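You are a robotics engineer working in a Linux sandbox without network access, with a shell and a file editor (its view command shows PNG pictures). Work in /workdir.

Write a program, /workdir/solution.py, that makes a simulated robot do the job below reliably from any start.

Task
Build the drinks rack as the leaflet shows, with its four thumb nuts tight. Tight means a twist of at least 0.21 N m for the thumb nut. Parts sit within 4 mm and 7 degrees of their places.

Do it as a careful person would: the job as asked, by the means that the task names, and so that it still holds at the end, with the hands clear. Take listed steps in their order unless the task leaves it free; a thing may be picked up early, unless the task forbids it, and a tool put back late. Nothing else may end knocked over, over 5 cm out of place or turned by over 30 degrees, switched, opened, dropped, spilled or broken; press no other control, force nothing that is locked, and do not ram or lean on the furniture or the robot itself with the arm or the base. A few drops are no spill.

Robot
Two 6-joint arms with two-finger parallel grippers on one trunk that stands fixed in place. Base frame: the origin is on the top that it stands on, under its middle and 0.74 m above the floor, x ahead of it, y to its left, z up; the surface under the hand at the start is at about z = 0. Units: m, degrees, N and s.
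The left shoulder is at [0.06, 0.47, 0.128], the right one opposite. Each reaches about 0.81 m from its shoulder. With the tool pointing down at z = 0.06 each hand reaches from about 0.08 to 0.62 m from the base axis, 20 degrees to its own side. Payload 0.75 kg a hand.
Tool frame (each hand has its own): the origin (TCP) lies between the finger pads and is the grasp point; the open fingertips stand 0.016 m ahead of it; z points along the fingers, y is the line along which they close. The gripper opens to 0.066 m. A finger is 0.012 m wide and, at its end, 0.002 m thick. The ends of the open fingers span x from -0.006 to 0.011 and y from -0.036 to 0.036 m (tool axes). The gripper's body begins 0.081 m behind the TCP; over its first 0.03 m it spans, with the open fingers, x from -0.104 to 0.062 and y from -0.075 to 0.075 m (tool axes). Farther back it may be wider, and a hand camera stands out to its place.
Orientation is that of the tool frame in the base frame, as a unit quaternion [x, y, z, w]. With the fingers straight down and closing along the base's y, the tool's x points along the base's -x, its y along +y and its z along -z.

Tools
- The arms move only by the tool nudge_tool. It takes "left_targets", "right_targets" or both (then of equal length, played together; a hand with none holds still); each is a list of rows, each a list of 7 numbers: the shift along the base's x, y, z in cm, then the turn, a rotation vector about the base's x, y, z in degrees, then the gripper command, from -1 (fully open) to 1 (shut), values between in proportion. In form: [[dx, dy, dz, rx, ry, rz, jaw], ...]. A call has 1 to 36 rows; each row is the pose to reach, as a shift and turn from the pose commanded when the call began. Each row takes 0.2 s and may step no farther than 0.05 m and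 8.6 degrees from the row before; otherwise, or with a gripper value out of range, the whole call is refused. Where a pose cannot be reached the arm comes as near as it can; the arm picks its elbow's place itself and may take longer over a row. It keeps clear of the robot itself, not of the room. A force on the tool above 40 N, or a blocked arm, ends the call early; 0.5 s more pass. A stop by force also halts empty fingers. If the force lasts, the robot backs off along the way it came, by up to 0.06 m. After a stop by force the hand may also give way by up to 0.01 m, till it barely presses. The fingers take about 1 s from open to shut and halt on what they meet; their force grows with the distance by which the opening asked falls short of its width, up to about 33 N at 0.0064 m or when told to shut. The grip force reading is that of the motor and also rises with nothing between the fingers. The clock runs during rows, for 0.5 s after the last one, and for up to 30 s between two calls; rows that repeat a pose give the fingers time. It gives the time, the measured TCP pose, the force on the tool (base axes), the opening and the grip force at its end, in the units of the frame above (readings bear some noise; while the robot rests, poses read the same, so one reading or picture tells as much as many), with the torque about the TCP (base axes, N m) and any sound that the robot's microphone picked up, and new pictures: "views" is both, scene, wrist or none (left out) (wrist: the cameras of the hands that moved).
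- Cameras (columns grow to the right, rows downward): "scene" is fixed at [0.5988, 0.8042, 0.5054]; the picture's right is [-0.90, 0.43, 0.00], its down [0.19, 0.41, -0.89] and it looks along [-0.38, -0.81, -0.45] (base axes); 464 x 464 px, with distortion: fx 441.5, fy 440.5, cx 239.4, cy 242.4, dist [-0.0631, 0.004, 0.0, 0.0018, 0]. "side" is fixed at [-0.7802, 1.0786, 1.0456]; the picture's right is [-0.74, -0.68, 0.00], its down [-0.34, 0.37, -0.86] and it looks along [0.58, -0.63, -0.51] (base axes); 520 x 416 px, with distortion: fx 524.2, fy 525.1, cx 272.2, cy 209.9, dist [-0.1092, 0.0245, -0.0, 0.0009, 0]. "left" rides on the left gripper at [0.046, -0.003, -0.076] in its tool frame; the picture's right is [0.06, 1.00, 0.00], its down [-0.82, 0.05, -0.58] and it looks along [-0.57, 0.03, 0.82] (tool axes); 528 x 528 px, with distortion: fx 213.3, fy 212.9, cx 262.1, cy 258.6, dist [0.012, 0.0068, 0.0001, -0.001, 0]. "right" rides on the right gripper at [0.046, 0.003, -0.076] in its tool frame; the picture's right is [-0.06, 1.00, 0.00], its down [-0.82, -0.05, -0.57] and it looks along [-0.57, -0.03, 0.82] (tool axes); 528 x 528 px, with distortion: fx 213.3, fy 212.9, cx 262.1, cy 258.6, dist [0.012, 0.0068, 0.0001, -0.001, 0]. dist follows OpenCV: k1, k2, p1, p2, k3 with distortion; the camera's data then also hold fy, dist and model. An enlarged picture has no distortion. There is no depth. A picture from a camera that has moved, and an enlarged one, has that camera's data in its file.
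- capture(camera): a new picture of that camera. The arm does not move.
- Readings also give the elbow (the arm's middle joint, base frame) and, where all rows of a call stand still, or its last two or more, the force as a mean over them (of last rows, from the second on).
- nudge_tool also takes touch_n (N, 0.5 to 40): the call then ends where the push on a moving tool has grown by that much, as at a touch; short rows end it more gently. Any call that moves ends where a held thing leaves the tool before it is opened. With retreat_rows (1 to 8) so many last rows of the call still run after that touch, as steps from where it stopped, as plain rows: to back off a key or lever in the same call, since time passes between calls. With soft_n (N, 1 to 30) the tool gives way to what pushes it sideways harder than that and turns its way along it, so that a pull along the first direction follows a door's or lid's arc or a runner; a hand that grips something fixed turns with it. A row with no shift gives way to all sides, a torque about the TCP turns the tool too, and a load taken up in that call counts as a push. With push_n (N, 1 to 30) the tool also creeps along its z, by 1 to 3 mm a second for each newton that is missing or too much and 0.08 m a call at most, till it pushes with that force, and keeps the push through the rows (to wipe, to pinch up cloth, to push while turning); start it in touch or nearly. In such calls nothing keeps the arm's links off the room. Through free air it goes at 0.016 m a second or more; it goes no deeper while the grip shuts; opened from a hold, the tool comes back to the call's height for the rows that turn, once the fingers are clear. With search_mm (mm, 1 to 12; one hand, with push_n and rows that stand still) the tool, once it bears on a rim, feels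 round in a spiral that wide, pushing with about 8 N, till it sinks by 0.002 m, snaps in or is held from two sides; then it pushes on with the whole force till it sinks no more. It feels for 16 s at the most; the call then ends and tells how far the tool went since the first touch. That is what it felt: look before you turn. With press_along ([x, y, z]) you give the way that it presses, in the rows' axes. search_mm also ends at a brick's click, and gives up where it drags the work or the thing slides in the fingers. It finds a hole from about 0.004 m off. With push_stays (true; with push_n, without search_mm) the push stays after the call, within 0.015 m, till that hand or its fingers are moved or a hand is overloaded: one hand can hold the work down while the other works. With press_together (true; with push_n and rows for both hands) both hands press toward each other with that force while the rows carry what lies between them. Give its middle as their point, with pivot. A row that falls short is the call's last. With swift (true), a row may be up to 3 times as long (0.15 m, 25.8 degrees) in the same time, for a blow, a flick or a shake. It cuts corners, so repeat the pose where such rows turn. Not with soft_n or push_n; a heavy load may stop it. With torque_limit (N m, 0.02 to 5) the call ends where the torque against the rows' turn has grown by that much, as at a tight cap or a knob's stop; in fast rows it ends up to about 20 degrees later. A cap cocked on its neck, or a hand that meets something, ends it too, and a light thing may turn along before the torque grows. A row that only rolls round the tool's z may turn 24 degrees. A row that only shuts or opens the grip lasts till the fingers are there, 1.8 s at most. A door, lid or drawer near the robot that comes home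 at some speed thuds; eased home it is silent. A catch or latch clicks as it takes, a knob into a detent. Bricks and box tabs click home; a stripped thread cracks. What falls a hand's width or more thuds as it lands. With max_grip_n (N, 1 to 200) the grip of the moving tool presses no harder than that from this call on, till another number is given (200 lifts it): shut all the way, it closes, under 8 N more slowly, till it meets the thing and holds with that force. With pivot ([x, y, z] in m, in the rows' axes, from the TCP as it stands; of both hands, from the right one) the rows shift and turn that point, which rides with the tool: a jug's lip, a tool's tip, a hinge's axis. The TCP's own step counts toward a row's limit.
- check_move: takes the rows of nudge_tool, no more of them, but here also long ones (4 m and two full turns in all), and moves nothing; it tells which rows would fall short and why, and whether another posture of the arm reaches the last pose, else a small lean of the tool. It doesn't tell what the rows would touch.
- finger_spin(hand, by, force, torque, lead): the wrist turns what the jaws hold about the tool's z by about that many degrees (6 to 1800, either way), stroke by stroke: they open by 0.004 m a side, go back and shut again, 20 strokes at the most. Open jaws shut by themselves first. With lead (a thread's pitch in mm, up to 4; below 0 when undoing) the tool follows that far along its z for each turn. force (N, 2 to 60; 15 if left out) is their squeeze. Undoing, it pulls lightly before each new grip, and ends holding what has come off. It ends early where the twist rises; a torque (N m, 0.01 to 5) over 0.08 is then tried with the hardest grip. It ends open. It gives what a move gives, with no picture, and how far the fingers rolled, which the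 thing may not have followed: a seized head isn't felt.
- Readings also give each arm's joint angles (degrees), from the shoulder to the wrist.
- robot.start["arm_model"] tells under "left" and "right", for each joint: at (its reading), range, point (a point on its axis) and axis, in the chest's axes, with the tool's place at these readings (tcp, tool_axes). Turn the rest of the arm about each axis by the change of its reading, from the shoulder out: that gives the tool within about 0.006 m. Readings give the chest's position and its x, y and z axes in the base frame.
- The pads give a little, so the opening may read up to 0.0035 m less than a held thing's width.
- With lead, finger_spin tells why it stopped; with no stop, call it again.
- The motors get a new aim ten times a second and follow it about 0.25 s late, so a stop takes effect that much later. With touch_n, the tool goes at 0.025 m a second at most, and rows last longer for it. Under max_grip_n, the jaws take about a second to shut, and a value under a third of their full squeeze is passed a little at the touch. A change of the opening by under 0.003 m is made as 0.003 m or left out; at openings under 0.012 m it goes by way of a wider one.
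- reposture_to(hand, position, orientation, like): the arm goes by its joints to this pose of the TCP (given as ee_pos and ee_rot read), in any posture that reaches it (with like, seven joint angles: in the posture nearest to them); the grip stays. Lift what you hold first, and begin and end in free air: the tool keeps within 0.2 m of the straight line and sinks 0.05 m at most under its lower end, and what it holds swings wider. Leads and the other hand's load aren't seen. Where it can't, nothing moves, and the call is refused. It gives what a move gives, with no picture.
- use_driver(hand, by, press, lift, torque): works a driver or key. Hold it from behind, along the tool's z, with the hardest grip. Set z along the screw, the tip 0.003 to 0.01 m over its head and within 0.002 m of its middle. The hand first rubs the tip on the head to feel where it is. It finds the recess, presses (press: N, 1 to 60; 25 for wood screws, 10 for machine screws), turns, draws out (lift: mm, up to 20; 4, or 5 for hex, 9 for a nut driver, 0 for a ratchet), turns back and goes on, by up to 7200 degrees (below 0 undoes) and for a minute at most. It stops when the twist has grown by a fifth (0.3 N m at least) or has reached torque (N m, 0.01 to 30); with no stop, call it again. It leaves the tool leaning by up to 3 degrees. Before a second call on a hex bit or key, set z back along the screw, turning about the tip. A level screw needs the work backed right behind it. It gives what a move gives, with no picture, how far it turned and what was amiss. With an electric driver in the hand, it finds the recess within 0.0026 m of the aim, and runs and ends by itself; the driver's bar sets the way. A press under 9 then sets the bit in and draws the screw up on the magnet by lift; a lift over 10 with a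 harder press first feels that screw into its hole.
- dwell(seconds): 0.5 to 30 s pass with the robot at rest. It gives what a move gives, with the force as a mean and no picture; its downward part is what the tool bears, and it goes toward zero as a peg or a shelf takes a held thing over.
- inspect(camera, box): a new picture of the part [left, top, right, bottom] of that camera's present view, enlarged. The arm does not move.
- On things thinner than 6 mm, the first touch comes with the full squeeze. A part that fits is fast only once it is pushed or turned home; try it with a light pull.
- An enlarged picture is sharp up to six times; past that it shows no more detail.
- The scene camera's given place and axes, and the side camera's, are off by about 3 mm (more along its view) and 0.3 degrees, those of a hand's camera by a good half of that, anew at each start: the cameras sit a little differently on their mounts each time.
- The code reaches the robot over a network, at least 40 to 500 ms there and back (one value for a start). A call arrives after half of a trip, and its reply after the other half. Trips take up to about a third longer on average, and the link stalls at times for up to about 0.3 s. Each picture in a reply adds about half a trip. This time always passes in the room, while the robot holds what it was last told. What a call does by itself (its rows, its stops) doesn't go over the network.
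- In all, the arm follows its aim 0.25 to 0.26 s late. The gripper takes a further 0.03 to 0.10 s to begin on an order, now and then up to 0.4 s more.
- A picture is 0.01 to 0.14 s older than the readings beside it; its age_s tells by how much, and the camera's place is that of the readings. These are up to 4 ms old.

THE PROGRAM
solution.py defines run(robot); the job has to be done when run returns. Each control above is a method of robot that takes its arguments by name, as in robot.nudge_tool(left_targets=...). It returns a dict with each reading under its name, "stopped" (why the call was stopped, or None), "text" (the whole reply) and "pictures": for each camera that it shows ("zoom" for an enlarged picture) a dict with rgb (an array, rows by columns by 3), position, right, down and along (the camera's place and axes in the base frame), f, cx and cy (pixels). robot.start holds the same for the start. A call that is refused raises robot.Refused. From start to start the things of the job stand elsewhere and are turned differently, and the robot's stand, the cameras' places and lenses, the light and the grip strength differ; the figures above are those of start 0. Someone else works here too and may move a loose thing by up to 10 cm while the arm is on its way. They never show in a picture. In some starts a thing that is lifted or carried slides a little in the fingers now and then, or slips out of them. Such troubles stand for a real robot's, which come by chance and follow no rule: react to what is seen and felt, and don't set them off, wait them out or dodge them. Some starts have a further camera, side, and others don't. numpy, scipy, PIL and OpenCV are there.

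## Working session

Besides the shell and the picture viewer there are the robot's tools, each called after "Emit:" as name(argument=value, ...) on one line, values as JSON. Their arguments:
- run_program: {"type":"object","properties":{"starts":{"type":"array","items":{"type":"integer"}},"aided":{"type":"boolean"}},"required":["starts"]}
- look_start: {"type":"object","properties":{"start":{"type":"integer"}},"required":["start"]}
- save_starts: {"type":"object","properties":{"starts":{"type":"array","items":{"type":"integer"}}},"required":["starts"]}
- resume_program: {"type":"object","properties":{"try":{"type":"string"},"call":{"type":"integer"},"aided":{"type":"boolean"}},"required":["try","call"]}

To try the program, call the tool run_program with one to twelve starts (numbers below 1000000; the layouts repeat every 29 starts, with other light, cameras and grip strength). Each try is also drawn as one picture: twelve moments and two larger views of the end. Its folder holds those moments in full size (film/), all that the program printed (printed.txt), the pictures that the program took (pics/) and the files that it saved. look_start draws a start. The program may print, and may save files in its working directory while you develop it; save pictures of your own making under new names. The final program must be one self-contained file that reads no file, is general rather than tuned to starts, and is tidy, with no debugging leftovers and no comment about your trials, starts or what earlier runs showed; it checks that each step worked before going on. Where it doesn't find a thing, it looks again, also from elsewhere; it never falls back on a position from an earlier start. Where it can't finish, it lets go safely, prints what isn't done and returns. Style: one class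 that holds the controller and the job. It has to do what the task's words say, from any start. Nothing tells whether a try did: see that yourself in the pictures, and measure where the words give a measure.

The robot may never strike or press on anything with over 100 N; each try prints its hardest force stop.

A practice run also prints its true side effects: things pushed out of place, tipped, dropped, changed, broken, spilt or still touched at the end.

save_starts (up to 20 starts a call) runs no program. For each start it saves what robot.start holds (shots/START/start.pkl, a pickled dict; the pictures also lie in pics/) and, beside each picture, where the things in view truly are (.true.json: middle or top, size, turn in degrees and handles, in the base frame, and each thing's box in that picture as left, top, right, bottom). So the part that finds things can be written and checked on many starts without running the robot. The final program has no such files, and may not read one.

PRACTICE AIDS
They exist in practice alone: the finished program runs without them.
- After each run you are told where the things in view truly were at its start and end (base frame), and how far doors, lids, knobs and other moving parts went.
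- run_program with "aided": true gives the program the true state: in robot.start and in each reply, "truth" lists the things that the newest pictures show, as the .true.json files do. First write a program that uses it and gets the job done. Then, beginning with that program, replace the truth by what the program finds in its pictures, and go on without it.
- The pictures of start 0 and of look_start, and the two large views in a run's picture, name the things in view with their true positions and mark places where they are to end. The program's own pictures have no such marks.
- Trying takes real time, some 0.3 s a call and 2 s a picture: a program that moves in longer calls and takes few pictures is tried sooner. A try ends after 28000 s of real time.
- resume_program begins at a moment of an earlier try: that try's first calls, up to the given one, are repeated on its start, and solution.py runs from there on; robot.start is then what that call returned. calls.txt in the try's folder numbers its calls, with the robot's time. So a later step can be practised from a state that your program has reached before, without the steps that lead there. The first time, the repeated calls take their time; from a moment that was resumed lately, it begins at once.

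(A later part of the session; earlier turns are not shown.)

```bash
cd /workdir; cat dev/plan.py dev/job.py
```

```text
from core import *

# ---------------------------------------------------------------- room taken up by an arm

def finger_points():
    """Points on one shut finger (on the side of +y), in the tool's frame."""
    points = []
    for z in np.linspace(16, -80, 13):
        low, high, inner, outer = (np.interp(-z, (-16, 40, 61, 82), row) for row in
                                   ((-2, -16, -21, -22), (10, 21, 28, 22), (0, 5, 5, 5), (2.5, 24, 28, 29)))
        points += [(x, y, z) for x in np.linspace(low, high, 2 if z > -8 else 4) for y in (inner, outer)]
    return np.array(points) * MM


FINGER_POINTS = finger_points()
# Balls (x, y, z, radius) round the gripper's body, in the tool's frame, and round the arm's links.
BODY_BALLS = np.array([(x, y, -95, 18) for x in (-12, 12) for y in range(-63, 64, 18)]
                      + [(x, y, z, 21) for x, z in ((-96, -110), (-74, -118), (-50, -122)) for y in (-10, 10)]
                      + [(48, 0, -85, 17), (32, 0, -92, 15), (0, 0, -130, 38), (0, 0, -160, 42), (0, 0, -195, 52)]) * MM
FOREARM_BALLS = np.array([(x, 0, 0, 48 if x > 170 or x < 40 else 32) for x in range(0, 300, 35)]) * MM
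UPPER_BALLS = np.array([(0, 0, z, 42) for z in range(60, 301, 40)]) * MM

TAG_COLOURS = ('green', 'blue', 'purple', 'red', 'orange', 'yellow')
PAD = np.array([4, 0, 8]) * MM
# Ways to grip: the part's axis along which the fingers close, its width there, the point that
# goes between the pads (mm), and how much less the grip is liked.
GRIPS = dict(
    divider=[(1, 5, (0, 0, 32), 0), (1, 5, (22, 0, 32), 1), (1, 5, (-22, 0, 32), 1)],
    post=[(axis, 20, (0, 0, z), cost) for axis in (0, 1) for z, cost in ((135, .2), (110, 0), (85, .2))],
    sign=[(0, 5, (0, 0, 40), 0)],
    deck=[(1, 12, (2, y, FLOOR + 10), 0) for y in (43, -43)],
    **{colour: [(0, 12, (0, 0, 21), 0), (1, 36, (0, 0, 21), 1.)] for colour in TAG_COLOURS})
NUT_WIDTH = 28.3 * MM
TURNS = dict(post=4, sign=1, deck=1, nut=6)
DEPTH = dict(divider=.012, sign=.012, post=.028, deck=.016, nut=.007, **{colour: .008 for colour in TAG_COLOURS})


def grips_for(kind):
    """Tool poses in the part's frame."""
    if kind == 'nut':
        axes = [(pointing(yaw * DEG, tilt * DEG), tilt) for yaw in range(0, 360, 20) for tilt in (0, 20, 35)]
        return [Record(T=pose(.011 * UP - R @ PAD, R), width=NUT_WIDTH, cost=tilt / 30, tilt=tilt) for R, tilt in axes]
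    grips = []
    for axis, width, point, cost in GRIPS[kind]:
        for yaw in (0, 180):
            for tilt in range(-80, 81, 10):
                axes = pointing((yaw + 90 * (1 - axis)) * DEG, tilt * DEG)
                grips.append(Record(T=pose(np.array(point) * MM - axes @ PAD, axes), width=width * MM, tilt=tilt,
                                    cost=cost + (tilt / 40) ** 2 * (1 if tilt > 0 else 1.5)))
    return grips


def hull_points(form):
    """Points along the edges of a shape's boxes."""
    points = []
    for low, high in form.boxes:
        ticks = [np.linspace(a, b, int((b - a) / .02) + 2) for a, b in zip(low, high)]
        grid = np.stack(np.meshgrid(*ticks), -1).reshape(-1, 3)
        points.append(grid[((grid == low) | (grid == high)).sum(1) >= 2])
    return np.concatenate(points)


class Planner(Core):
    def furnish(self):
        for arm in self.arms:
            self.new_thing('pedestal', pose(arm.shoulder * [1, 1, 0]), np.zeros(6))
        self.new_thing('mast', pose(axes=spin(1, -15.5 * DEG)), np.zeros(6))
        self.random = np.random.default_rng(0)
        self.grips = {kind: grips_for(kind) for kind in DEPTH}

    def balls(self, arm, q, opening, load=None):
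        """Balls round the hand with its load, the forearm and the upper arm."""
        frames = self.frames(arm, q)
        finger = FINGER_POINTS + (0, opening / 2, 0)
        points = np.r_[finger, finger * [1, -1, 1], np.zeros((0, 3)) if load is None else load]
        hand = np.r_[np.c_[points, np.full(len(points), MM)], BODY_BALLS]
        return [np.c_[apply(frames[link], balls[:, :3]), balls[:, 3]]
                for link, balls in ((6, hand), (2, FOREARM_BALLS), (1, UPPER_BALLS))]

    def load(self, arm):
        thing = self.held(arm)
        return None if thing is None else apply(thing.T, hull_points(thing.shape))

    def obstacles(self, arm, ignore=(), both=True):
        """What this arm has to keep clear of: the boxes of all things and, with both, the other arm."""
        skipped = list(ignore) + self.family(arm) + ([] if both else self.family(self.other(arm)))
        shapes = [(SHAPES[kind], np.eye(4)) for kind in ('table', 'room')]
        shapes += [(thing.shape, self.where(thing)) for thing in self.things if not any(thing is t for t in skipped)]
        if self.base.T is None or self.tray.T is None:
            shapes.append((SHAPES['clutter'], np.eye(4)))
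        other = self.other(arm)
        return Record(centres=np.concatenate([apply(T, form.boxes.mean(1)) for form, T in shapes]),
                      axes=np.concatenate([np.tile(T[:3, :3], (len(form.boxes), 1, 1)) for form, T in shapes]),
                      halves=np.concatenate([(form.boxes[:, 1] - form.boxes[:, 0]) / 2 for form, _ in shapes]),
                      balls=np.concatenate(self.balls(other, other.q, other.width))[::1] if both else None)

    @staticmethod
    def gap(balls, room):
        """The least distance from the balls to the boxes, if it is under 5 cm."""
        middle = (balls[:, :3].min(0) + balls[:, :3].max(0)) / 2
        radius = (np.linalg.norm(balls[:, :3] - middle, axis=1) + balls[:, 3]).max()
        outside = np.abs(np.einsum('bi,bij->bj', middle - room.centres, room.axes)) - room.halves
        near = np.linalg.norm(np.maximum(outside, 0), axis=1) < radius + .05
        if not near.any():
            return .05
        outside = np.abs((balls[:, :3] - room.centres[near, None]) @ room.axes[near]) - room.halves[near, None]
        return min(.05, (np.sqrt((np.maximum(outside, 0) ** 2).sum(2).min(0)) - balls[:, 3]).min())

    def clearance(self, arm, q, room, opening, load=None):
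        hand, forearm, upper = self.balls(arm, q, opening, load)
        gap = min(self.gap(balls, room) for balls in (hand, forearm, upper[2:]))
        pairs = [(hand, upper)]
        if room.balls is not None:
            pairs.append((np.r_[hand[::3], hand[-len(BODY_BALLS):], forearm, upper], room.balls[::2]))
        for a, b in pairs:
            gap = min(gap, (cdist(a[:, :3], b[:, :3]) - a[:, 3:] - b[:, 3]).min() - .02)
        return gap

    # ------------------------------------------------------------ paths

    def line(self, arm, start, end, step=.01, margin=0.):
        """Postures that take the tool straight from start to end, or None."""
        motion = untwist(end @ inverse(start), start[:3, 3])
        count = int(max(np.linalg.norm(motion[:3]) / step, np.linalg.norm(motion[3:]) / (6 * DEG))) + 1
        path = [self.posture(arm, twist(motion * (k + 1) / count, start[:3, 3]) @ start, margin) for k in range(count)]
        if any(q is None for q in path) or np.abs(np.diff(path, axis=0)).max(initial=0) > 1:
            return None
        return path

    @staticmethod
    def between(a, b, step):
        """Postures on the straight way in joint space, about step metres apart."""
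        count = int(np.linalg.norm((b - a) * [.5, .5, .45, .25, .25, .18]) / step) + 1
        return [a + (b - a) * (k + 1) / count for k in range(count)]

    def route(self, arm, goal):
        """Corners of a clear way through joint space to the posture goal, or None."""
        room, load, opening = self.obstacles(arm), self.load(arm), max(arm.opening, arm.width)
        ends = [(q, self.clearance(arm, q, room, opening, load)) for q in (arm.q, goal)]

        def free(q):
            wanted = min([.022] + [gap - MM + .02 * np.abs(q - end).max() for end, gap in ends])
            return self.clearance(arm, q, room, opening, load) > wanted

        def joined(a, b):
            way = self.between(a, b, .015)
            return all(free(way[k]) for k in np.argsort([-(k & -k) for k in range(1, len(way) + 1)]))

        if joined(arm.q, goal):
            return [goal]
        trees = [[[arm.q]], [[goal]]]
        lifted = [self.posture(arm, raised(self.frames(arm, q)[6], height))
                  for height in (.05, .11, .18) for q in (arm.q, goal)]
        for k in range(250):
            side = k % 2
            if k < len(lifted):
                q = lifted[k]
            else:
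                q = arm.q + (goal - arm.q) * self.random.uniform(-.1, 1.1, 6)
                q += (self.random.normal(size=6) * [.15, .2, .2, .15, .15, .15] - [0, .2, .1, 0, 0, 0]) * (1 + k / 100)
                q = np.clip(q, JOINT_LOW, JOINT_HIGH)
            if q is None or not free(q):
                continue
            ways = [next((way for way in sorted(tree, key=lambda way: np.abs(way[-1] - q).sum())[:3]
                          if joined(way[-1], q)), None) for tree in trees]
            if ways[0] is not None and ways[1] is not None:
                return ways[0][1:] + [q] + ways[1][::-1]
            for tree, way in zip(trees, ways):
                if way is not None:
                    tree.append(way + [q])
        return None

    # ------------------------------------------------------------ choosing grips

    def eased(self, arm, T, most=25):
        """T, leaned away from the shoulder as far as it takes to reach it; None if that is more than most."""
        axis = unit(np.cross(T[:3, 3] - arm.shoulder, UP))
        for lean in range(0, most + 1):
            leaned = pose(T[:3, 3], turn(axis * lean * DEG) @ T[:3, :3])
            if self.posture(arm, leaned, 2 * DEG) is not None:
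                return leaned
        return None

    def strain(self, arm, T, kind):
        """How awkward it is to set a part in, or take it out, with the tool at T; infinite if the arm can't."""
        q = self.posture(arm, T, 3 * DEG)
        if q is None:
            return np.inf
        above = self.eased(arm, raised(T, DEPTH[kind] + .004), 4) if kind == 'nut' else raised(T, DEPTH[kind] + .03)
        higher = None if above is None else self.posture(arm, above, 2 * DEG)
        if higher is None or np.abs(q - higher).max() > 1:
            return np.inf
        q = q / DEG
        return ((q[3] / 70) ** 2 + (q[5] / 200) ** 2 + (max(0, 40 - q[4]) / 20) ** 2 + (max(0, -35 - q[2]) / 20) ** 2
                + (max(0, q[2] - 60) / 20) ** 2)

    def fits(self, arm, T, grip, room):
        """The widest of the usual openings with which the hand is clear at T and on its way out, or None."""
        poses = [self.eased(arm, P) for P in (T, raised(T, .04), T @ pose((0, 0, -.03)))]
        if all(P is not None for P in poses):
            for spare in (.018, .010):
                opening = min(grip.width + spare, FULL_OPEN)
                if all(self.clearance(arm, self.posture(arm, P), room, opening) > 0 for P in poses):
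                    return opening
        return None

    def options(self, thing, places):
        """The arms and grips that reach a thing at any of the places, the easiest first."""
        found = [Record(arm=arm, grip=grip, place=T, cost=grip.cost + self.strain(arm, T @ grip.T, thing.kind))
                 for grip in self.grips[thing.kind] for T in places if (T @ grip.T)[2, 2] < -.3 for arm in self.arms]
        return sorted((option for option in found if np.isfinite(option.cost)), key=lambda option: option.cost)

    def plan(self, thing, goals):
        """An arm, a grip and the pose to take the thing to: one of the goals, or else a halt on the way."""
        rooms = {arm.name: self.obstacles(arm, [thing], both=False) for arm in self.arms}
        checked = {}

        def clear(option, place):
            key = (id(option.arm), id(option.grip), place.tobytes())
            if key not in checked:
                checked[key] = self.fits(option.arm, place @ option.grip.T, option.grip, rooms[option.arm.name])
            return checked[key] is not None

        here = self.where(thing)
        takes, puts = self.options(thing, [here]), self.options(thing, goals)
        puts = [put for put in puts if thing.kind != 'nut' or put.grip.tilt == 0]
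        pairs = sorted(((take, put) for take in takes for put in puts if take.arm is put.arm and take.grip is put.grip),
                       key=lambda pair: pair[0].cost + pair[1].cost)
        best = next((Record(arm=put.arm, grip=put.grip, place=put.place, cost=take.cost + put.cost, halt=False)
                     for take, put in pairs if clear(take, here) and clear(put, put.place)), None)
        if best is not None and best.cost < 9:
            return best
        takes = list(islice((take for take in takes if clear(take, here)), 12))
        puts = list(islice((put for put in puts if clear(put, put.place)), 12))
        for halt in islice(self.halts(thing), 150 if takes and puts else 0):
            legs = []
            for choices in (takes, puts):
                ranked = sorted(((option.cost + self.strain(option.arm, halt @ option.grip.T, thing.kind), option)
                                 for option in choices), key=lambda entry: entry[0])
                legs.append([entry for entry in ranked if np.isfinite(entry[0])])
            if all(legs) and (best is None or 6 + legs[0][0][0] + legs[1][0][0] < best.cost - .2):
                legs = [next((entry for entry in leg if clear(entry[1], halt)), None) for leg in legs]
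                if all(legs) and (best is None or 6 + legs[0][0] + legs[1][0] < best.cost):
                    take = legs[0][1]
                    best = Record(arm=take.arm, grip=take.grip, place=halt, cost=6 + legs[0][0] + legs[1][0], halt=True)
        return best

    def halts(self, thing):
        """Free poses on the table where a thing can be stood up, those between the arms first."""
        if thing.kind in ('divider', 'sign'):
            return
        room, points = self.obstacles(self.left, [thing], both=False), hull_points(thing.shape)
        for field in ('centres', 'axes', 'halves'):
            setattr(room, field, getattr(room, field)[1:])
        spots = [(x, y, 0) for x in np.arange(.08, .5, .03) for y in np.arange(-.42, .43, .03)]
        for spot in sorted(spots, key=lambda spot: np.hypot(spot[0] - .15, 2 * spot[1])):
            for yaw in range(0, 360, 90 if thing.kind == 'nut' else 30):
                T = pose(spot, spin(2, yaw * DEG))
                if self.gap(np.c_[apply(T, points), np.zeros(len(points))], room) > .025:
                    yield T
from skills import *


class Job(Skills):
    def __init__(self, robot):
        super().__init__(robot)
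        self.furnish()
        self.base, self.deck, self.tray, self.leaflet = map(self.new_thing, ('base', 'deck', 'tray', 'leaflet'))
        for kind, places in (('divider', TRAY_DIVIDERS), ('post', TRAY_POSTS), ('sign', [(0, 0)])):
            for at in places:
                self.new_thing(kind, pose(np.r_[at, 8] * MM), doubts(.5, .1, .3, .5), self.tray)
        for kind in TAG_COLOURS + ('nut',) * 4:
            self.new_thing(kind)
        self.write_steps()

    def write_steps(self):
        base, deck = self.base, self.deck
        steps = ([(kind, base, (*at, FLOOR)) for kind, at in zip(TAG_COLOURS[:3], TAG_SLOTS)]
                 + [('divider', base, (*at, FLOOR)) for at in DIVIDER_SLOTS]
                 + [('post', base, (*at, FLOOR)) for at in CORNERS]
                 + [('deck', base, (0, 0, 153))]
                 + [('nut', deck, (*at, FLOOR + 6)) for at in CORNERS]
                 + [('sign', deck, (*SIGN_SLOT, FLOOR))]
                 + [('divider', deck, (*at, FLOOR)) for at in DIVIDER_SLOTS]
                 + [(kind, deck, (*at, FLOOR)) for kind, at in zip(TAG_COLOURS[3:], TAG_SLOTS)])
        self.steps = [Record(kind=kind, parent=parent, slot=pose(np.array(at) * MM), thing=None)
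                      for kind, parent, at in steps]

    def take_stock(self):
        self.survey(self.everything, thorough=True)

    def goals(self, step):
        turns = TURNS.get(step.kind, 2)
        return [self.where(step.parent) @ step.slot @ pose(axes=spin(2, 2 * np.pi * k / turns)) for k in range(turns)]

    def move(self, thing, plan, parent):
        self.log('PLAN', thing.kind, plan.arm.name, 'tilt', plan.grip.tilt, round(plan.grip.width, 3), round(plan.cost, 1), plan.halt, self.where(thing)[:3, 3] * 1000, plan.place[:3, 3] * 1000)
        slot = inverse(self.where(parent)) @ plan.place
        self.park(self.other(plan.arm))
        self.pick(plan.arm, thing, plan.grip)
        return self.put(plan.arm, thing, parent, slot)

    def carry_out(self, step):
        spare = [thing for thing in self.everything if thing.kind == step.kind and not thing.done]
        self.survey(spare)
        plans = [(self.plan(thing, self.goals(step)), thing) for thing in spare]
        plans = [(plan, thing) for plan, thing in plans if plan is not None]
        if not plans:
            raise RuntimeError(f'the {step.kind} is out of reach')
        plan, thing = min(plans, key=lambda entry: entry[0].cost)
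        self.move(thing, plan, None if plan.halt else step.parent)
        if not plan.halt:
            if thing.kind == 'nut':
                self.tighten(plan.arm, thing)
            thing.done, step.thing = True, thing
```

```bash
cd /workdir; cat dev/skills.py
```

```text
from search import *
U = np.array([1000] * 3 + [1 / DEG] * 3)

IN_HAND = np.array([3 * MM, .5 * MM, 4 * MM, 1 * DEG, 5 * DEG, 1.5 * DEG])
# Tool poses from which the left hand (and, mirrored, the right) looks over the table: place, yaw and tilt.
LOOKOUTS = (((.34, .38, .32), 0, 0), ((.29, .14, .30), -30, 5), ((.36, .12, .26), -90, 10), ((.20, .10, .30), -70, 0),
            ((.24, .24, .30), -160, -5), ((.22, .28, .32), 0, -10), ((.44, .30, .27), -10, 5), ((.34, .44, .30), 70, 0))
SIGHT = spin(1, -12 * DEG)[:, 2]
# Flat parts show badly to the hand that holds them, so the other hand looks at their face: its axis.
FACES = dict(divider=1, sign=0, deck=2)
# A wrist stroke on a nut: its sweep, its step for each row, the rise in torque that ends it,
# and how far from the wrist's axis the nut lies toward the middle of the pads.
RUN_DOWN = Record(sweep=290 * DEG, step=6 * DEG, torque=.08, shift=2 * MM)
PULL_TIGHT = Record(sweep=52 * DEG, step=1.5 * DEG, torque=.27, shift=4 * MM)


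class Skills(Search):
    def travel(self, arm, q):
        """Takes the arm to the posture q through free air."""
        if arm.lost or arm.aim is None:
            self.reposture(arm, arm.q)
        corners = None if q is None else self.route(arm, q)
        if corners is None:
            raise RuntimeError('there is no clear way')
        path, step = [arm.q], .04 if self.held(arm) is None else .028
        for corner in corners:
            path += self.between(path[-1], corner, step)
        if not self.follow(arm, path[1:-1] + [q + share * (path[-2] - q) for share in (.4, .12, 0)]):
            raise RuntimeError('the arm was stopped on its way')

    def park(self, arm):
        q = self.posture(arm, pose(arm.shoulder + (.24, -.03 * np.sign(arm.shoulder[1]), .19), pointing(0, 0)))
        if np.abs(q - arm.q).max() > .1:
            self.travel(arm, q)

    def glide(self, arm, T, step=.008, **options):
        """Takes the tool straight to T, or leaned as little as it takes to get there."""
        T = self.eased(arm, T)
        path = None if T is None else self.line(arm, self.where(arm), T, step)
        if path is None:
            raise RuntimeError('a place is out of reach')
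        return self.follow(arm, path, **options)

    def miss(self, arm, T, point):
        """How far a point (in the tool's frame) and the tool's axes are from where they are with the tool at T."""
        now = self.where(arm)
        return np.r_[apply(now, point) - apply(T, point), turn_of(now @ inverse(T))]

    def line_up(self, arm, T, back, point, within=.7 * MM, turned=.8 * DEG):
        """Nears T from the side of back in short steps, so that no joint turns round, until it ends in line."""
        for attempt in range(3):
            for distance in (.015, .010, .005, 0)[attempt == 0:]:
                self.glide(arm, pose(distance * back) @ T)
            miss = self.miss(arm, self.eased(arm, T), point)
            self.log('  lined up', miss * U)
            if np.linalg.norm(np.cross(miss[:3], back)) < within and np.linalg.norm(miss[3:]) < turned:
                return

    def set_fingers(self, arm, opening):
        arm.opening = float(np.clip(opening, 0, FULL_OPEN))
        self.follow(arm, [arm.q] * 6, free=False)

    # ------------------------------------------------------------ looking

    def go_and_see(self, arm, targets, distance, tilts=(0, 20, 40), face=np.zeros(3)):
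        """Takes a free hand to where its camera has the best sight of some things or points, and of a face."""
        centre = np.mean([(t if isinstance(t, np.ndarray) else self.corners(t)).mean(0) for t in targets], 0)
        room, choices = self.obstacles(arm), []
        for yaw, tilt, away in product(range(0, 360, 20), tilts, (distance, distance * 1.3)):
            axes = pointing(yaw * DEG, tilt * DEG)
            T = pose(centre - axes @ (away * SIGHT + arm.mount[:3, 3]), axes)
            q = self.posture(arm, T, 3 * DEG)
            if q is not None and self.clearance(arm, q, room, FULL_OPEN) > .03:
                sight = sum(self.seen(arm, T, target) for target in targets) + abs(axes @ SIGHT @ face)
                choices.append((sight - away - .02 * np.abs(q - arm.q).sum(), q))
        for _, q in sorted(choices, key=lambda choice: -choice[0])[:3]:
            if self.route(arm, q) is not None:
                arm.opening = FULL_OPEN
                self.travel(arm, q)
                return True
        return False

    def nearest_arm(self, point):
        return self.left if point[1] > 0 else self.right

    def survey(self, wanted, thorough=False):
        """Looks from one place after another, until the wanted things are known."""
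        def found():
            return all(self.known(thing) for thing in wanted)

        for thing, distance in product(wanted, (.24, .34)):
            if thing.T is None and thing.last is not None:
                arm = self.nearest_arm(thing.last)
                ring = np.array([thing.last * [1, 1, 0] + spin(2, a) @ (.07, 0, .01) for a in np.arange(8) * np.pi / 4])
                self.park(self.other(arm))
                if self.go_and_see(arm, [ring], distance):
                    self.look_round(arm)
        for jitter, arm in product((0, 1), self.arms):
            side = np.sign(arm.shoulder[1])
            for k, (place, yaw, tilt) in enumerate(LOOKOUTS):
                if found() and not (thorough and not jitter and k < 5):
                    break
                T = pose(np.multiply(place, (1, side, 1)), pointing((side * yaw + 35 * jitter) * DEG, tilt * DEG))
                q = self.posture(arm, T)
                self.park(self.other(arm))
                if q is not None and self.clearance(arm, q, self.obstacles(arm), FULL_OPEN) > .015:
                    arm.opening = FULL_OPEN
                    self.travel(arm, q)
                    self.look_round(arm)
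        if not found():
            raise RuntimeError('not found: ' + ', '.join(thing.kind for thing in wanted if not self.known(thing)))

    def gauge(self, arm, thing, view=None):
        """Measures how a thing sits in the fingers, where it may have slid down."""
        if view is None:
            view = self.photograph(arm, self.corners(thing), .02)
        deviations = IN_HAND if view.arm is arm else np.maximum(IN_HAND, 1.5 * MM)
        self.believe(thing, thing.T, deviations, arm, pose(PAD))
        down = -self.where(arm)[2, :3] * [1, 0, 1]
        slid = [pose(down * length) @ thing.T for length in (.007, .014, .021) if thing.kind not in ('nut', 'deck')]
        good = self.measure(view, thing, slid)
        self.log('check', thing)
        self.log('  in hand', good, untwist(thing.T @ arm.grip.T, PAD) * U)
        return good

    def surroundings(self, parent, slot):
        """Points round a place on the rack."""
        if np.abs(slot[:2, 3]).max() < MM:
            return apply(self.where(parent), np.array([(*at, z) for at in CORNERS for z in (46, 90, 130)]) * MM)
        ticks = (-.05, 0, .05)
        return apply(self.where(parent), np.clip(slot[:3, 3] + list(product(ticks, ticks, (.008,))),
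                                                 parent.shape.low, parent.shape.high))

    def take_aim(self, eye, arm, thing, parent, near):
        """Measures a held thing and the part of the rack that it goes into."""
        if eye is arm:
            if parent is not None:
                self.measure(self.photograph(arm, near, .03), parent, count=40)
            return self.gauge(arm, thing)
        view = self.photograph(eye, np.r_[near, self.corners(thing)], .02)
        self.measure(view, parent, count=40)
        for post in self.things:
            if thing is self.deck and post.kind == 'post':
                self.measure(view, post)
        return self.gauge(arm, thing, view)

    # ------------------------------------------------------------ handling

    def locate(self, arm, thing):
        """Measures a thing that is about to be taken; drops it from what is known if it isn't there."""
        self.loosen(thing, doubts(2.5, .2, .3, 4) if thing.parent is None else doubts(.4, .1, .3, .3))
        view = self.photograph(arm, self.corners(thing), .03)
        if thing.parent is not None:
            self.measure(view, thing.parent, count=40)
        if not self.measure(view, thing, least=.5):
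            self.lose(thing)
            raise RuntimeError(f'the {thing.kind} is not where it was')
        self.log('check', thing)

    def pick(self, arm, thing, grip):
        T, room = self.where(thing) @ grip.T, self.obstacles(arm, both=False)
        arm.opening, arm.grip = FULL_OPEN, grip
        for back in ((-15, 0, -70), (0, 0, -70), (15, 0, -60), (0, 0, -45), (0, 0, -30)):
            above = self.eased(arm, T @ pose(np.array(back) * MM))
            q = None if above is None else self.posture(arm, above)
            if q is not None and self.clearance(arm, q, room, FULL_OPEN) > 4 * MM:
                break
        self.travel(arm, q)
        self.locate(arm, thing)
        T = self.where(thing) @ grip.T
        arm.opening = self.fits(arm, T, grip, self.obstacles(arm, [thing], both=False)) or grip.width + .01
        self.glide(arm, T @ pose((0, 0, -.028)))
        if thing.parent is None:
            self.locate(arm, thing)
            T = self.where(thing) @ grip.T
        self.line_up(arm, T @ pose((0, 0, -.006)), -T[:3, 2], PAD, within=1.2 * MM, turned=1.5 * DEG)
        self.glide(arm, T, free=False)
        self.set_fingers(arm, 0)
        self.log('  gripped', arm.width, arm.squeeze, self.miss(arm, T, PAD) * U)
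        if not self.holds(arm):
            raise RuntimeError(f'the fingers missed the {thing.kind}')
        off = untwist(inverse(self.where(arm)) @ T, PAD) * [1, 0, 1, 0, 1, 0]
        thing.origin = thing.parent, thing.T
        self.believe(thing, twist(off, PAD) @ inverse(grip.T), IN_HAND / 3, arm, pose(PAD))
        self.glide(arm, raised(T, DEPTH[thing.kind]), .006, free=False)
        self.glide(arm, raised(T, DEPTH[thing.kind] + .025), .012)
        if thing.kind not in ('divider', 'sign'):
            self.gauge(arm, thing)

    def let_go(self, arm):
        self.set_fingers(arm, arm.grip.width + .012)
        self.glide(arm, self.where(arm) @ pose((0, 0, -.03)), free=False)
        self.glide(arm, self.where(arm) @ pose((0, 0, -.035)), .015, free=False)

    def put(self, arm, thing, parent, slot):
        """Sets a held thing into its slot on parent, or down on the table. True if it is then seen to be there."""
        depth, eye = DEPTH[thing.kind], arm
        near = None if parent is None else self.surroundings(parent, slot)
        fine = (.4 * MM, .2 * DEG) if thing is self.deck else (.7 * MM, 1 * DEG)

        def tool(height):
            return raised(self.where(parent) @ slot, height) @ inverse(thing.T)

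        def short():
            return self.miss(arm, tool(0), thing.T[:3, 3])[2]

        hover = self.eased(arm, tool(depth + .028))
        self.travel(arm, None if hover is None else self.posture(arm, hover))
        for attempt in range(6):
            if eye is arm and parent is not None and (thing.kind in FACES or attempt == 2):
                face = self.where(thing)[:3, FACES[thing.kind]] if thing.kind in FACES else np.zeros(3)
                distance = .12 + .45 * np.ptp(self.corners(thing), axis=0).max()
                if self.go_and_see(self.other(arm), [thing, near], distance, (25, 38, 50), face):
                    eye = self.other(arm)
            self.take_aim(eye, arm, thing, parent, near)
            if eye is not arm:
                self.glide(arm, tool(depth + .018))
                self.take_aim(eye, arm, thing, parent, near)
            if parent is not None:
                self.line_up(arm, tool(depth + .004), UP, thing.T[:3, 3], *fine)
            self.glide(arm, tool(max(depth - .007, 0)), .004, free=False)
            self.log('  entered', self.miss(arm, tool(0), thing.T[:3, 3]) * U, self.reply[arm.name + '_ft_force'])
            if short() < depth - .003:
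                self.glide(arm, tool(0), .005, push=-4 * UP)
                self.log('  seated', self.miss(arm, tool(0), thing.T[:3, 3]) * U, self.reply[arm.name + '_ft_force'])
            self.take_aim(eye, arm, thing, parent, near)
            self.log('  short', short() * 1000)
            if short() < .003:
                break
            self.glide(arm, tool(depth + .028), free=False)
        else:
            raise RuntimeError(f'the {thing.kind} does not go in')
        self.believe(thing, slot, doubts(1, 1, 1.5, 1.5), parent)
        self.let_go(arm)
        view = self.photograph(eye, self.corners(thing), .03)
        if parent is not None:
            self.measure(view, parent, count=40)
        good = self.measure(view, thing)
        self.log('check', thing)
        self.log('  placed', good, untwist(inverse(slot) @ thing.T) * U)
        return good

    # ------------------------------------------------------------ nuts

    def roll(self, arm, angle, step=7.5 * DEG, **options):
        """Turns the wrist alone until it reads angle. False if it was stopped."""
        angles = np.linspace(arm.q[5], angle, int(abs(angle - arm.q[5]) / step) + 2)[1:]
        return self.follow(arm, [np.r_[arm.q[:5], a] for a in angles], free=False, **options)

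    def wrench(self, arm, nut, stroke):
        """One stroke on a nut that is on its stud, beginning and ending with open fingers. True if the twist rose."""
        self.roll(arm, -stroke.sweep / 2)
        self.loosen(self.base, doubts(.4, 0, 0, .1))
        self.loosen(nut, doubts(.4, 1, .5, 0))
        if not self.measure(self.photograph(arm, self.corners(nut), .02), nut, least=.4):
            raise RuntimeError('a nut is not on its stud')
        seat = apply(self.where(self.deck), np.r_[nut.T[:2, 3], FLOOR * MM])
        axes = pointing(np.arctan2(*(seat - arm.shoulder)[1::-1]), 0) @ spin(2, -stroke.sweep / 2)
        T = pose(seat + .0125 * UP - axes @ (stroke.shift, 0, PAD[2]), axes)
        for _ in range(3):
            miss = self.miss(arm, T, PAD)
            if np.abs(miss[:3]).max() < 1.3 * MM:
                break
            self.glide(arm, T, free=miss[2] > -.003)
        self.set_fingers(arm, 0)
        self.log('  SCREW height', round(nut.T[2, 3] * 1000 - FLOOR, 2), 'miss', self.miss(arm, T, PAD) * U, arm.width)
        rose = self.holds(arm) and not self.roll(arm, stroke.sweep / 2, stroke.step, torque_limit=stroke.torque)
        self.log('    roll', round(arm.q[5] / DEG + stroke.sweep / 2 / DEG, 1), self.miss(arm, T, PAD)[:3] * 1000, arm.width, self.reply[arm.name + '_ft_torque'])
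        rose = rose and 'torque' in arm.stop
        self.set_fingers(arm, NUT_WIDTH + .013)
        return rose

    def tighten(self, arm, nut):
        """Runs a nut down its stud and pulls it tight."""
        snug = False
        for _ in range(16):
            stroke = PULL_TIGHT if snug else RUN_DOWN
            snug = self.wrench(arm, nut, stroke)
            if snug and stroke is PULL_TIGHT:
                self.let_go(arm)
                return
        raise RuntimeError('a nut does not get tight')
```

```bash
cd /workdir; cat dev/search.py dev/devlog.py dev/sim.py dev/brief.sh solution.py
```

```text
from plan import *

# ---------------------------------------------------------------- finding things

RESTS = dict(nut=(0,), divider=(1,), sign=(2,), post=(0, 1))
CELL = .004
FIELD = np.array([(-.07, -.58), (.68, .58)])
TINTED = list(COLOURS)[:12]


def tint(colours):
    return np.log(np.asarray(colours, np.float32) + 8) @ CONTRAST


def nearest_colour(tints):
    return np.argmin([(((tints - tint(COLOURS[name])) * np.float32([.2, 1, 1])) ** 2).sum(-1) for name in TINTED], 0)


def resting_poses(kind):
    """The ways in which a part can rest on a level surface, with its middle over the origin."""
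    form = SHAPES[kind]
    middle, size = (form.low + form.high) / 2, form.high - form.low
    turns = [np.eye(3), spin(0, np.pi / 2), spin(1, np.pi / 2)]
    return [pose(np.abs(turns[k][2]) @ size / 2 * UP, turns[k]) @ pose(-middle) for k in RESTS.get(kind, (0, 1, 2))]


class Search(Planner):
    def sort_colours(self, view):
        """Names the colour of each pixel (an index into TINTED), with the light judged by the table."""
        tints = np.log(cv2.GaussianBlur(view.image, (0, 0), .7)) @ CONTRAST
        green = (tints[..., 1] < -.15) & (tints[..., 1] > -.6) & (tints[..., 2] > -.1)
        if view.f < 1.1 * view.arm.lens.f and green.sum() > 5000:
            view.arm.light = tint(COLOURS['table']) - np.median(tints[green], axis=0)
        return nearest_colour(tints + view.arm.light)

    def plate_guesses(self, view, colours, kind):
        """Poses at which the outline of a large flat thing fits the colours, seen from above."""
        low, high = SHAPES[kind].boxes[0]
        x, y = np.meshgrid(*[np.arange(a - .1, b + .1, CELL) for a, b in FIELD.T])
        points = apply(inverse(self.camera(view.arm)), np.dstack([x, y, 0 * x + high[2]]))
        pixels = np.where(points[..., 2:] > .02, project(view, points), -9).astype(np.float32)
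        body = TINTED.index('wood' if kind == 'tray' else 'plate')
        likeness = np.float32(colours == body) - np.float32(colours == TINTED.index('table'))
        above = cv2.remap(likeness, pixels[..., 0], pixels[..., 1], cv2.INTER_LINEAR)
        above[(x < FIELD[0, 0]) | (x > FIELD[1, 0]) | (y < FIELD[0, 1]) | (y > FIELD[1, 1])] = 0
        grid = np.dstack(np.meshgrid(*[np.arange(-55, 56) * CELL] * 2))
        yaws, scores = np.arange(0, 180, 4) * DEG, []
        for yaw in yaws:
            outside = (np.abs(grid @ spin(2, yaw)[:2, :2]) - (high - low)[:2] / 2).max(2)
            template = np.select([outside < -.03, outside < 0, outside < .02], [.4, 1, -1]).astype(np.float32)
            scores.append(cv2.filter2D(above, -1, template, borderType=cv2.BORDER_CONSTANT) / np.abs(template).sum())
        turned, scores = np.argmax(scores, axis=0), np.max(scores, axis=0)
        for _ in range(2):
            best = np.unravel_index(scores.argmax(), scores.shape)
            if scores[best] < .4:
                return
            self.log('  peak', kind, scores[best], x[best], y[best], yaws[turned[best]] / DEG)
            scores[np.hypot(x - x[best], y - y[best]) < .15] = 0
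            yield [pose((x[best], y[best], 0), spin(2, yaws[turned[best]] + half)) @ pose(-(low + high) * [.5, .5, 0])
                   for half in (0, np.pi)]

    def suppose(self, thing, view, T, deviations):
        """Sets a thing at T, where this view seems to show it, so that its error follows the camera's."""
        self.believe(thing, T, deviations)
        ray, J = T[:3, 3] - self.camera(view.arm)[:3, 3], self.sensitivity(view.arm, T[:3, 3])
        J[:2] -= np.outer(ray[:2] / ray[2], J[2])
        J[2:5] = 0
        follows = np.eye(len(self.doubt))
        follows[thing.states] += carry_over(pose(axes=T[:3, :3].T), np.zeros(3)) @ J
        self.doubt = follows @ self.doubt @ follows.T

    def find_plates(self, view, colours):
        """Finds those of the base, the deck and the tray that are still unknown."""
        deviations = doubts(6, .1, .03, 2.5)
        for alike in ((self.base, self.deck), (self.tray,)):
            if all(thing.T is not None for thing in alike):
                continue
            for guesses in self.plate_guesses(view, colours, alike[0].kind):
                if any(t.T is not None and np.linalg.norm((self.where(t) - guesses[0])[:2, 3]) < .1 for t in alike):
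                    continue
                fits = []
                for thing, T in product([thing for thing in alike if thing.T is None], guesses):
                    self.suppose(thing, view, T, deviations)
                    fits.append((self.compare(view, thing), thing))
                    fits[-1][0].good = True
                    self.log('measure', view, thing, fits[-1][0])
                    thing.T = None
                fits.sort(key=lambda entry: -entry[0].score)
                if fits and fits[0][0].count > 200 and fits[0][0].score > max(.62, fits[1][0].score + .08):
                    fit, thing = fits[0]
                    self.suppose(thing, view, fit.T, deviations)
                    self.measure(view, thing)

    def expected(self, view):
        """For every third pixel, the colour (-1 if unsure) and the index of the thing that should show there."""
        grid = np.dstack(np.meshgrid(*[np.arange(1, n, 3) for n in view.size]))
        _, colour, who = cast(self.scene(view.arm), rays(view, grid.reshape(-1, 2)), view.up)
        names = np.where(np.isnan(colour[:, 0]), -1, nearest_colour(tint(colour)))
        return names.reshape(grid.shape[:2]), who.reshape(grid.shape[:2])

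    def part_guesses(self, view, colours, expected, kind):
        """For each patch of a part's colour that nothing accounts for: the resting poses that cover it best."""
        form, camera = SHAPES[kind], self.camera(view.arm)
        name = TINTED.index(dict(post='plate', sign='card').get(kind, kind))
        blind = cv2.resize(np.uint8((expected == name) | (expected < 0)), tuple(view.size.tolist()),
                           interpolation=cv2.INTER_NEAREST) > 0
        likeness = np.where(blind, 0, np.where(colours == name, 1, -1)).astype(np.float32)
        mask = cv2.morphologyEx(np.uint8(likeness > 0), cv2.MORPH_OPEN, np.ones((3, 3)))
        _, _, stats, centres = cv2.connectedComponentsWithStats(mask)
        eye, cell, found = camera[:3, 3], np.linalg.norm(form.high - form.low) / 40, []
        for ray, area in zip(rays(view, centres[1:]) @ camera[:3, :3].T, stats[1:, cv2.CC_STAT_AREA]):
            spot = eye - ray * (eye[2] - .01) / min(ray[2], -1e-3)
            if (unit(ray)[2] > -.55 or (spot[:2] < FIELD[0]).any() or (spot[:2] > FIELD[1]).any()
                    or area * (eye[2] / ray[2] / view.f) ** 2 < 1.5e-4):
                continue
            guesses = []
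            for rest in resting_poses(kind):
                height = apply(rest, (form.low + form.high) / 2)[2]
                spot = eye + ray * (height - eye[2]) / ray[2]
                x, y = np.meshgrid(*[at + np.arange(-60, 61) * cell for at in spot[:2]])
                pixels = project(view, apply(inverse(camera), np.dstack([x, y, 0 * x + height]))).astype(np.float32)
                above = cv2.remap(likeness, pixels[..., 0], pixels[..., 1], cv2.INTER_LINEAR)
                turned = []
                for yaw in np.arange(0, 1 if kind == 'nut' else 180, 10) * DEG:
                    T = pose(spot * [1, 1, 0], spin(2, yaw)) @ rest
                    corners = apply(T, form.corners) - eye
                    corners = (eye + corners * (height - eye[2]) / corners[:, 2:] - spot)[:, :2] / cell + 45
                    inside = cv2.fillConvexPoly(np.zeros((91, 91), np.float32),
                                                cv2.convexHull(np.int32(corners * 16)), 1, cv2.LINE_8, 4)
                    rim = cv2.dilate(inside, np.ones((7, 7))) - inside
                    score = cv2.matchTemplate(above, inside / inside.sum() - rim / (rim.sum() + 1), cv2.TM_CCORR) / 2
                    row, column = np.unravel_index(score.argmax(), score.shape)
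                    turned.append((score.max(), pose(((column - 15) * cell, (row - 15) * cell, 0)) @ T))
                guesses += sorted(turned, key=lambda guess: -guess[0])[:2]
            guesses.sort(key=lambda guess: -guess[0])
            if guesses[0][0] > .35:
                found.append([guess for guess in guesses if guess[0] > guesses[0][0] - .15])
        return sorted(found, key=lambda guesses: -guesses[0][0])

    def in_the_open(self, thing):
        """Whether a thing's middle lies outside all other things."""
        room = self.obstacles(self.left, [thing], both=False)
        return self.gap(np.r_[self.corners(thing).mean(0), 0][None], room) > 0

    def corners(self, thing):
        return apply(self.where(thing), thing.shape.corners)

    def find_part(self, arm, thing, T):
        """Takes an enlarged look at what may be the thing at T, and keeps the resting pose that matches best."""
        self.believe(thing, T, doubts(3, .3, .5, 5))
        shown = self.in_the_open(thing) and self.seen(arm, self.where(arm), thing) > .3
        corners, thing.T = self.corners(thing), None
        if not shown:
            return
        view = self.photograph(arm, corners, .025)
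        fits = []
        for guesses in self.part_guesses(view, self.sort_colours(view), self.expected(view)[0], thing.kind)[:1]:
            for cover, T in guesses:
                self.suppose(thing, view, T, doubts(2, .3, .5, 6))
                fit = self.compare(view, thing)
                fit.good = fit.score > .62 and fit.count > 25 and cover > .45 and self.in_the_open(thing)
                self.log('measure', view, thing, fit)
                self.log('    cover', round(float(cover), 2), T[2, 2].round(), T[:3, 3] * 1000)
                fits += [(fit.score + cover + .08 * T[2, 2], T)] * int(fit.good)
        thing.T = None
        if fits:
            self.suppose(thing, view, max(fits, key=lambda entry: entry[0])[1], doubts(2, .3, .5, 6))
            self.measure(view, thing)
            self.log('FOUND', thing.kind, thing.T[:3, 3] * 1000, thing.T[2, 2].round())
            self.log('check', thing)

    def seen(self, arm, tool, target):
        """The share of a thing, or of some points, that the hand's camera has in sight with the tool at this pose."""
        points = target if isinstance(target, np.ndarray) else apply(self.where(target), hull_points(target.shape))
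        points = apply(inverse(self.camera(arm, tool)), points)
        pixels = project(arm.lens, points) / arm.lens.size
        shapes = [entry for entry, thing in zip_longest(self.scene(arm, tool), self.things) if thing is not target]
        depth = cast(shapes, points / points[:, 2:], UP)[0]
        framed = ((pixels > .02) & (pixels < (.98, .85))).all(1) & (points[:, 2] > .02)
        return np.mean(framed & (depth > points[:, 2] - .004))

    def look_round(self, arm):
        """Takes a wide picture, drops what has gone from its place and looks for all that is missing."""
        view = self.photograph(arm)
        plates = (self.base, self.deck, self.tray)
        for thing in plates:
            if thing.T is not None and thing.parent is None:
                self.measure(view, thing, count=100)
        colours = self.sort_colours(view)
        if all(thing.T is not None for thing in (self.base, self.tray)):
            who, bare = self.expected(view)[1], colours[1::3, 1::3] == TINTED.index('table')
            for k, thing in enumerate(self.things):
                loose = thing.kind in DEPTH and thing.parent is None
                if loose and (who == k).sum() > 25 and bare[who == k].mean() > (.2 if thing is self.deck else .7):
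                    self.log('GONE', thing.kind, bare[who == k].mean())
                    self.lose(thing)
        self.find_plates(view, colours)
        if any(thing.T is None for thing in plates):
            return
        if self.leaflet.T is None:
            self.find_leaflet(view)
        for kind in {thing.kind: 0 for thing in self.everything if thing.T is None and thing.kind in DEPTH}:
            for guesses in self.part_guesses(view, colours, self.expected(view)[0], kind)[:5]:
                for thing in [t for t in self.everything if t.T is None and t.kind == kind][:1]:
                    self.find_part(arm, thing, guesses[0][1])

    def find_leaflet(self, view):
        """The leaflet leans somewhere behind the base."""
        guesses = [self.base.T @ pose((x, 0, 0), spin(1, 30 * DEG)) for x in np.arange(.125, .3, .03)]
        self.suppose(self.leaflet, view, guesses[2], doubts(8, .5, .5, 2))
        if not self.measure(view, self.leaflet, guesses[:2] + guesses[3:], least=.65, count=50):
            self.leaflet.T = None
"""Development logging mix-in."""
from core import *
import pickle,time,os
from PIL import Image
np.set_printoptions(precision=2,suppress=True,linewidth=200)
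U=np.array([1000]*3+[1/DEG]*3)
def draw(view,*edges):
    im=(255*(view.rgb/255.)**.7).astype(np.uint8).copy()
    for e in edges:
        for k,u in enumerate(getattr(e,'at',e.pixels)):
            ok=hasattr(e,'found') and e.found[k]
            cv2.circle(im,tuple(np.round(u*16).astype(int).tolist()),14,(0,255,0) if ok else (255,0,0),-1,cv2.LINE_AA,4)
    return im
class Log:
    out=None; npic=0; save_fits=True
    def say(s,*a):
        if s.out is None: s.out=open('out.txt','w',buffering=1)
        print(f"{s.reply['time_s']:6.1f} #{getattr(s.robot,'calls',0)}",*a,file=s.out)
    def log(s,what,*a):
        if what=='measure':
            view,thing,fit=a
            if not hasattr(view,'n'): s.npic+=1; view.n=s.npic; view.edges=[]
            view.edges.append(fit.edge)
            if fit.count>=12:
                s.say(f'  pic{view.n}',view.arm.name,thing.kind,f'score {fit.score:.2f} n {fit.count} surprise {fit.surprise:.1f}',fit.step*U,'' if fit.good else 'REJECT')
            if getattr(s,'keep_fits',0): pickle.dump(fit.args,open(f'fit{view.n:03d}_{thing.kind}.pkl','wb'))
            if s.save_fits: Image.fromarray(draw(view,*view.edges)).save(f'fit{view.n:03d}.jpg',quality=88)
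        elif what=='reply':
            arm,r=a
            extra=[l for l in r['text'].split('\n') if l and not l.startswith(('time_s','left_','right_','chest','left joints','right joints'))]
            if r['stopped'] or extra: s.say('  REPLY',arm.name,r['stopped'],extra)
            th=s.held(arm) if hasattr(s,'held') else None
            if th is not None and getattr(s,'watch',0):
                tr=[t for t in s.robot.r.inspect(camera=arm.name,box=[100,20,428,348]).get('truth',[]) if th.kind in t['name']]; s.robot.calls+=1
                T=s.where(arm); c=apply(s.where(th),(th.shape.low+th.shape.high)/2)
                if tr:
                    t=min(tr,key=lambda t:np.linalg.norm(np.array(t['centre'])-c)); s.say('     true in hand',apply(inverse(T),t['centre'])*1000,'tilt',t['tilt'],'w',arm.width,'z',round(t['centre'][2]*1000))
        elif what=='check':
            th=a[0]; T=s.where(th); c=apply(T,(th.shape.low+th.shape.high)/2)
            tr=[t for t in getattr(s.robot,'truth',[]) if th.kind in t['name']]
            if tr:
                t=min(tr,key=lambda t:np.linalg.norm(np.array(t['centre'])-c))
                s.say('  TRUTH',th.kind,'est-true',(c-t['centre'])*1000,'yaw',round((np.degrees(np.arctan2(T[1,0],T[0,0]))-t['yaw']+45)%90-45,1),'tilt',round(np.degrees(np.arccos(min(1,T[2,2]))),1),t.get('tilt'))
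        elif what=='trail':
            arm,q,d=a
            if getattr(s,'verbose',0): s.say('  trail',arm.name,untwist(links(arm.q)[6]@inverse(links(q)[6]),links(q)[6][:3,3])*U,d,arm.trail[:,1]/DEG)
        else: s.say(what,*a)

class Spy:
    """Passes calls on to the robot and keeps the newest truth."""
    def __init__(s,robot): s.r=robot; s.start=robot.start; s.Refused=robot.Refused; s.truth=robot.start.get('truth',[]); s.calls=0
    def __getattr__(s,name):
        f=getattr(s.r,name)
        def call(**k):
            r=f(**k); s.calls+=1
            if name=='inspect' and 'truth' in r: s.truth=r['truth']
            return r
        return call
def _save(s):
    n=s.robot.calls+getattr(s,'offset',0); s.say('SAVED',n)
    pickle.dump({k:v for k,v in vars(s).items() if k not in('robot','out','grips')}|{'reply':{k:v for k,v in s.reply.items() if k!='pictures'}},open(f'state{n}.pkl','wb'))
def _load(s,path):
    vars(s).update(pickle.load(open(path,'rb'))); s.offset=int(path.split('state')[-1][:-4])
    for t in s.everything: t.shape=SHAPES[t.kind]
Log.save=_save; Log.restore=_load
def resumed(cls,robot,path):
    from plan import grips_for,DEPTH
    s=cls.__new__(cls); s.robot=Spy(robot); s.restore(path); s.grips={k:grips_for(k) for k in DEPTH}
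    return s
"""Ideal kinematic stand-in, for smoke tests."""
import os; os.environ['OMP_NUM_THREADS']='1'
import sys,pickle,traceback
from devlog import *
import fake, job
from job import *
class Sim:
    class Refused(Exception): pass
    def __init__(s,k,nuts=((.23,.39),(.34,.42),(.15,.15),(.61,.23))):
        s.start=pickle.load(open(f'/workdir/shots/{k}/start.pkl','rb')); s.w=w=Planner(s); w.furnish()
        fake.populate(w,[t for t in fake.truth(k) if 'nut' not in t['name']])
        for p in nuts: w.new_thing('nut',pose((*p,0)))
        s.cmd={a.name:w.where(a) for a in w.arms}; s.t=0; s.hook=None
    def reply(s,stopped=None,text=''):
        r=dict(time_s=s.t,stopped=stopped,text=text)
        for a in s.w.arms:
            T=s.w.where(a); n=a.name
            r|={n+'_ee_pos':T[:3,3].tolist(),n+'_ee_rot':Rotation.from_matrix(T[:3,:3]).as_quat().tolist(),n+'_gripper_width':a.width,n+'_finger_force':0.,n+'_ft_force':[0,0,0],n+'_ft_torque':[0,0,0]}
        return r
    def goto(s,a,T):
        q=joints_for(pose(-a.shoulder)@T); s.cmd[a.name]=T
        if q is None: return False
        a.q=q; return True
    def jaw(s,a,width):
        w=s.w; th=w.held(a); T=w.where(a)
        if th is not None and width>a.width+.001:
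            P=w.where(th); th.parent=None
            if P[2,2]>.98:
                z=min((0,.008,.018,.153,.171,.177),key=lambda z:abs(z-P[2,3])); P=pose((P[0,3],P[1,3],z),spin(2,np.arctan2(P[1,0],P[0,0])))
            th.T=P; th=None
        if th is None:
            if width<a.width:
                for t in w.things[::-1]:
                    if t.kind in DEPTH:
                        R=inverse(w.where(t))@T; p=apply(R,PAD)
                        for lo,hi in t.shape.boxes:
                            e=abs(R[:3,1])@(hi-lo) if t.kind!='nut' else .0283
                            if (p>lo-.003).all() and (p<hi+.003).all() and width<e<a.width+.002 and abs(R[:3,1]).max()>(.95 if t.kind!='nut' else 0):
                                t.T=inverse(T)@w.where(t); t.parent=a; a.width=e-.0011; return
            a.width=width
    def nudge_tool(s,views,left_targets=None,right_targets=None,**k):
        a=s.w.left if left_targets else s.w.right; rows=left_targets or right_targets; T0=s.cmd[a.name]; ok=True
        assert len(rows)<=36
        if 'torque_limit' in k:
            s.n=getattr(s,'n',0)+1
            if s.n%4==3 or k['torque_limit']>.2: s.cmd[a.name]=s.w.where(a); return s.reply('torque')
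        for r in rows:
            ok&=s.goto(a,pose(T0[:3,3]+np.array(r[:3])/100,turn(np.array(r[3:6])*DEG)@T0[:3,:3])); s.jaw(a,.033*(1-r[6])); s.t+=.2
            if s.hook and s.hook(a): return s.reply('left the tool')
        return s.reply(text='' if ok else 'out of reach')
    def reposture_to(s,hand,position,orientation,like):
        s.goto(getattr(s.w,hand),pose(position,Rotation.from_quat(orientation).as_matrix())); return s.reply()
    def dwell(s,seconds): return s.reply()
    def finger_spin(s,hand,**k):
        a=getattr(s.w,hand); th=s.w.held(a)
        if th is not None: s.goto(a,raised(s.w.where(a),.171-s.w.where(th)[2,3]))
        s.jaw(a,.037); return s.reply(text='the twist rose to 0.30 N m')
    def inspect(s,camera,box):
        w=s.w; a=getattr(w,camera); k=528/(box[2]-box[0]); f=a.lens.f*k; c=(a.lens.centre+.5-box[:2])*k-.5; C=w.camera(a)
        n=352; u=(np.dstack(np.meshgrid(np.arange(n),np.arange(n))).reshape(-1,2)+.5)*528/n-.5
        d,col,who=cast(w.scene(a),rays(Record(f=f,centre=c),u),C[2,:3]); col[np.isnan(col[:,0])]=40; col[who<0]=140
        return dict(pictures=dict(zoom=dict(rgb=cv2.resize(col.reshape(n,n,3).astype(np.uint8),(528,528)),position=C[:3,3],right=C[:3,0],down=C[:3,1],along=C[:3,2],f=f,cx=c[0],cy=c[1])))
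class X(Log,Job):
    save_fits=False
def make(k,**kw):
    os.makedirs(f'/workdir/tmp/sim{k}',exist_ok=True); os.chdir(f'/workdir/tmp/sim{k}'); r=Sim(k,**kw); s=X(Spy(r))
    for a in s.arms: a.trail*=0
    return r,s
if __name__=='__main__':
    r,s=make(int(sys.argv[1])); t0=time.time()
    s.take_stock(); print('stock',time.time()-t0)
    for step in s.steps:
        for _ in range(3):
            if step.thing is None: s.carry_out(step)
    print(time.time()-t0)
#!/bin/bash
grep -E "PLAN|GONE|placed|REPLY|Error|TROUBLE|SCREW|in hand False" $1/out.txt | grep -v "None \['[a-z]* joints allow[^']*'\]$" | cut -c1-${2:-170}
import sys,os; os.environ['OMP_NUM_THREADS']='1'; sys.path.insert(0,'/workdir/dev')
from devlog import *
from job import *
import traceback
class X(Log,Job): pass
def run(robot):
    s=resumed(X,robot,'/workdir/runs/018_start3/state290.pkl'); old=s.steps; s.write_steps()
    for a,b in zip(s.steps,old): a.thing=b.thing
    try:
        for step in s.steps[10:]:
            for _ in range(3):
                if step.thing is None: s.carry_out(step)
            s.save()
        for a in s.arms: s.park(a)
    except Exception: s.say(traceback.format_exc()); s.save()
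```

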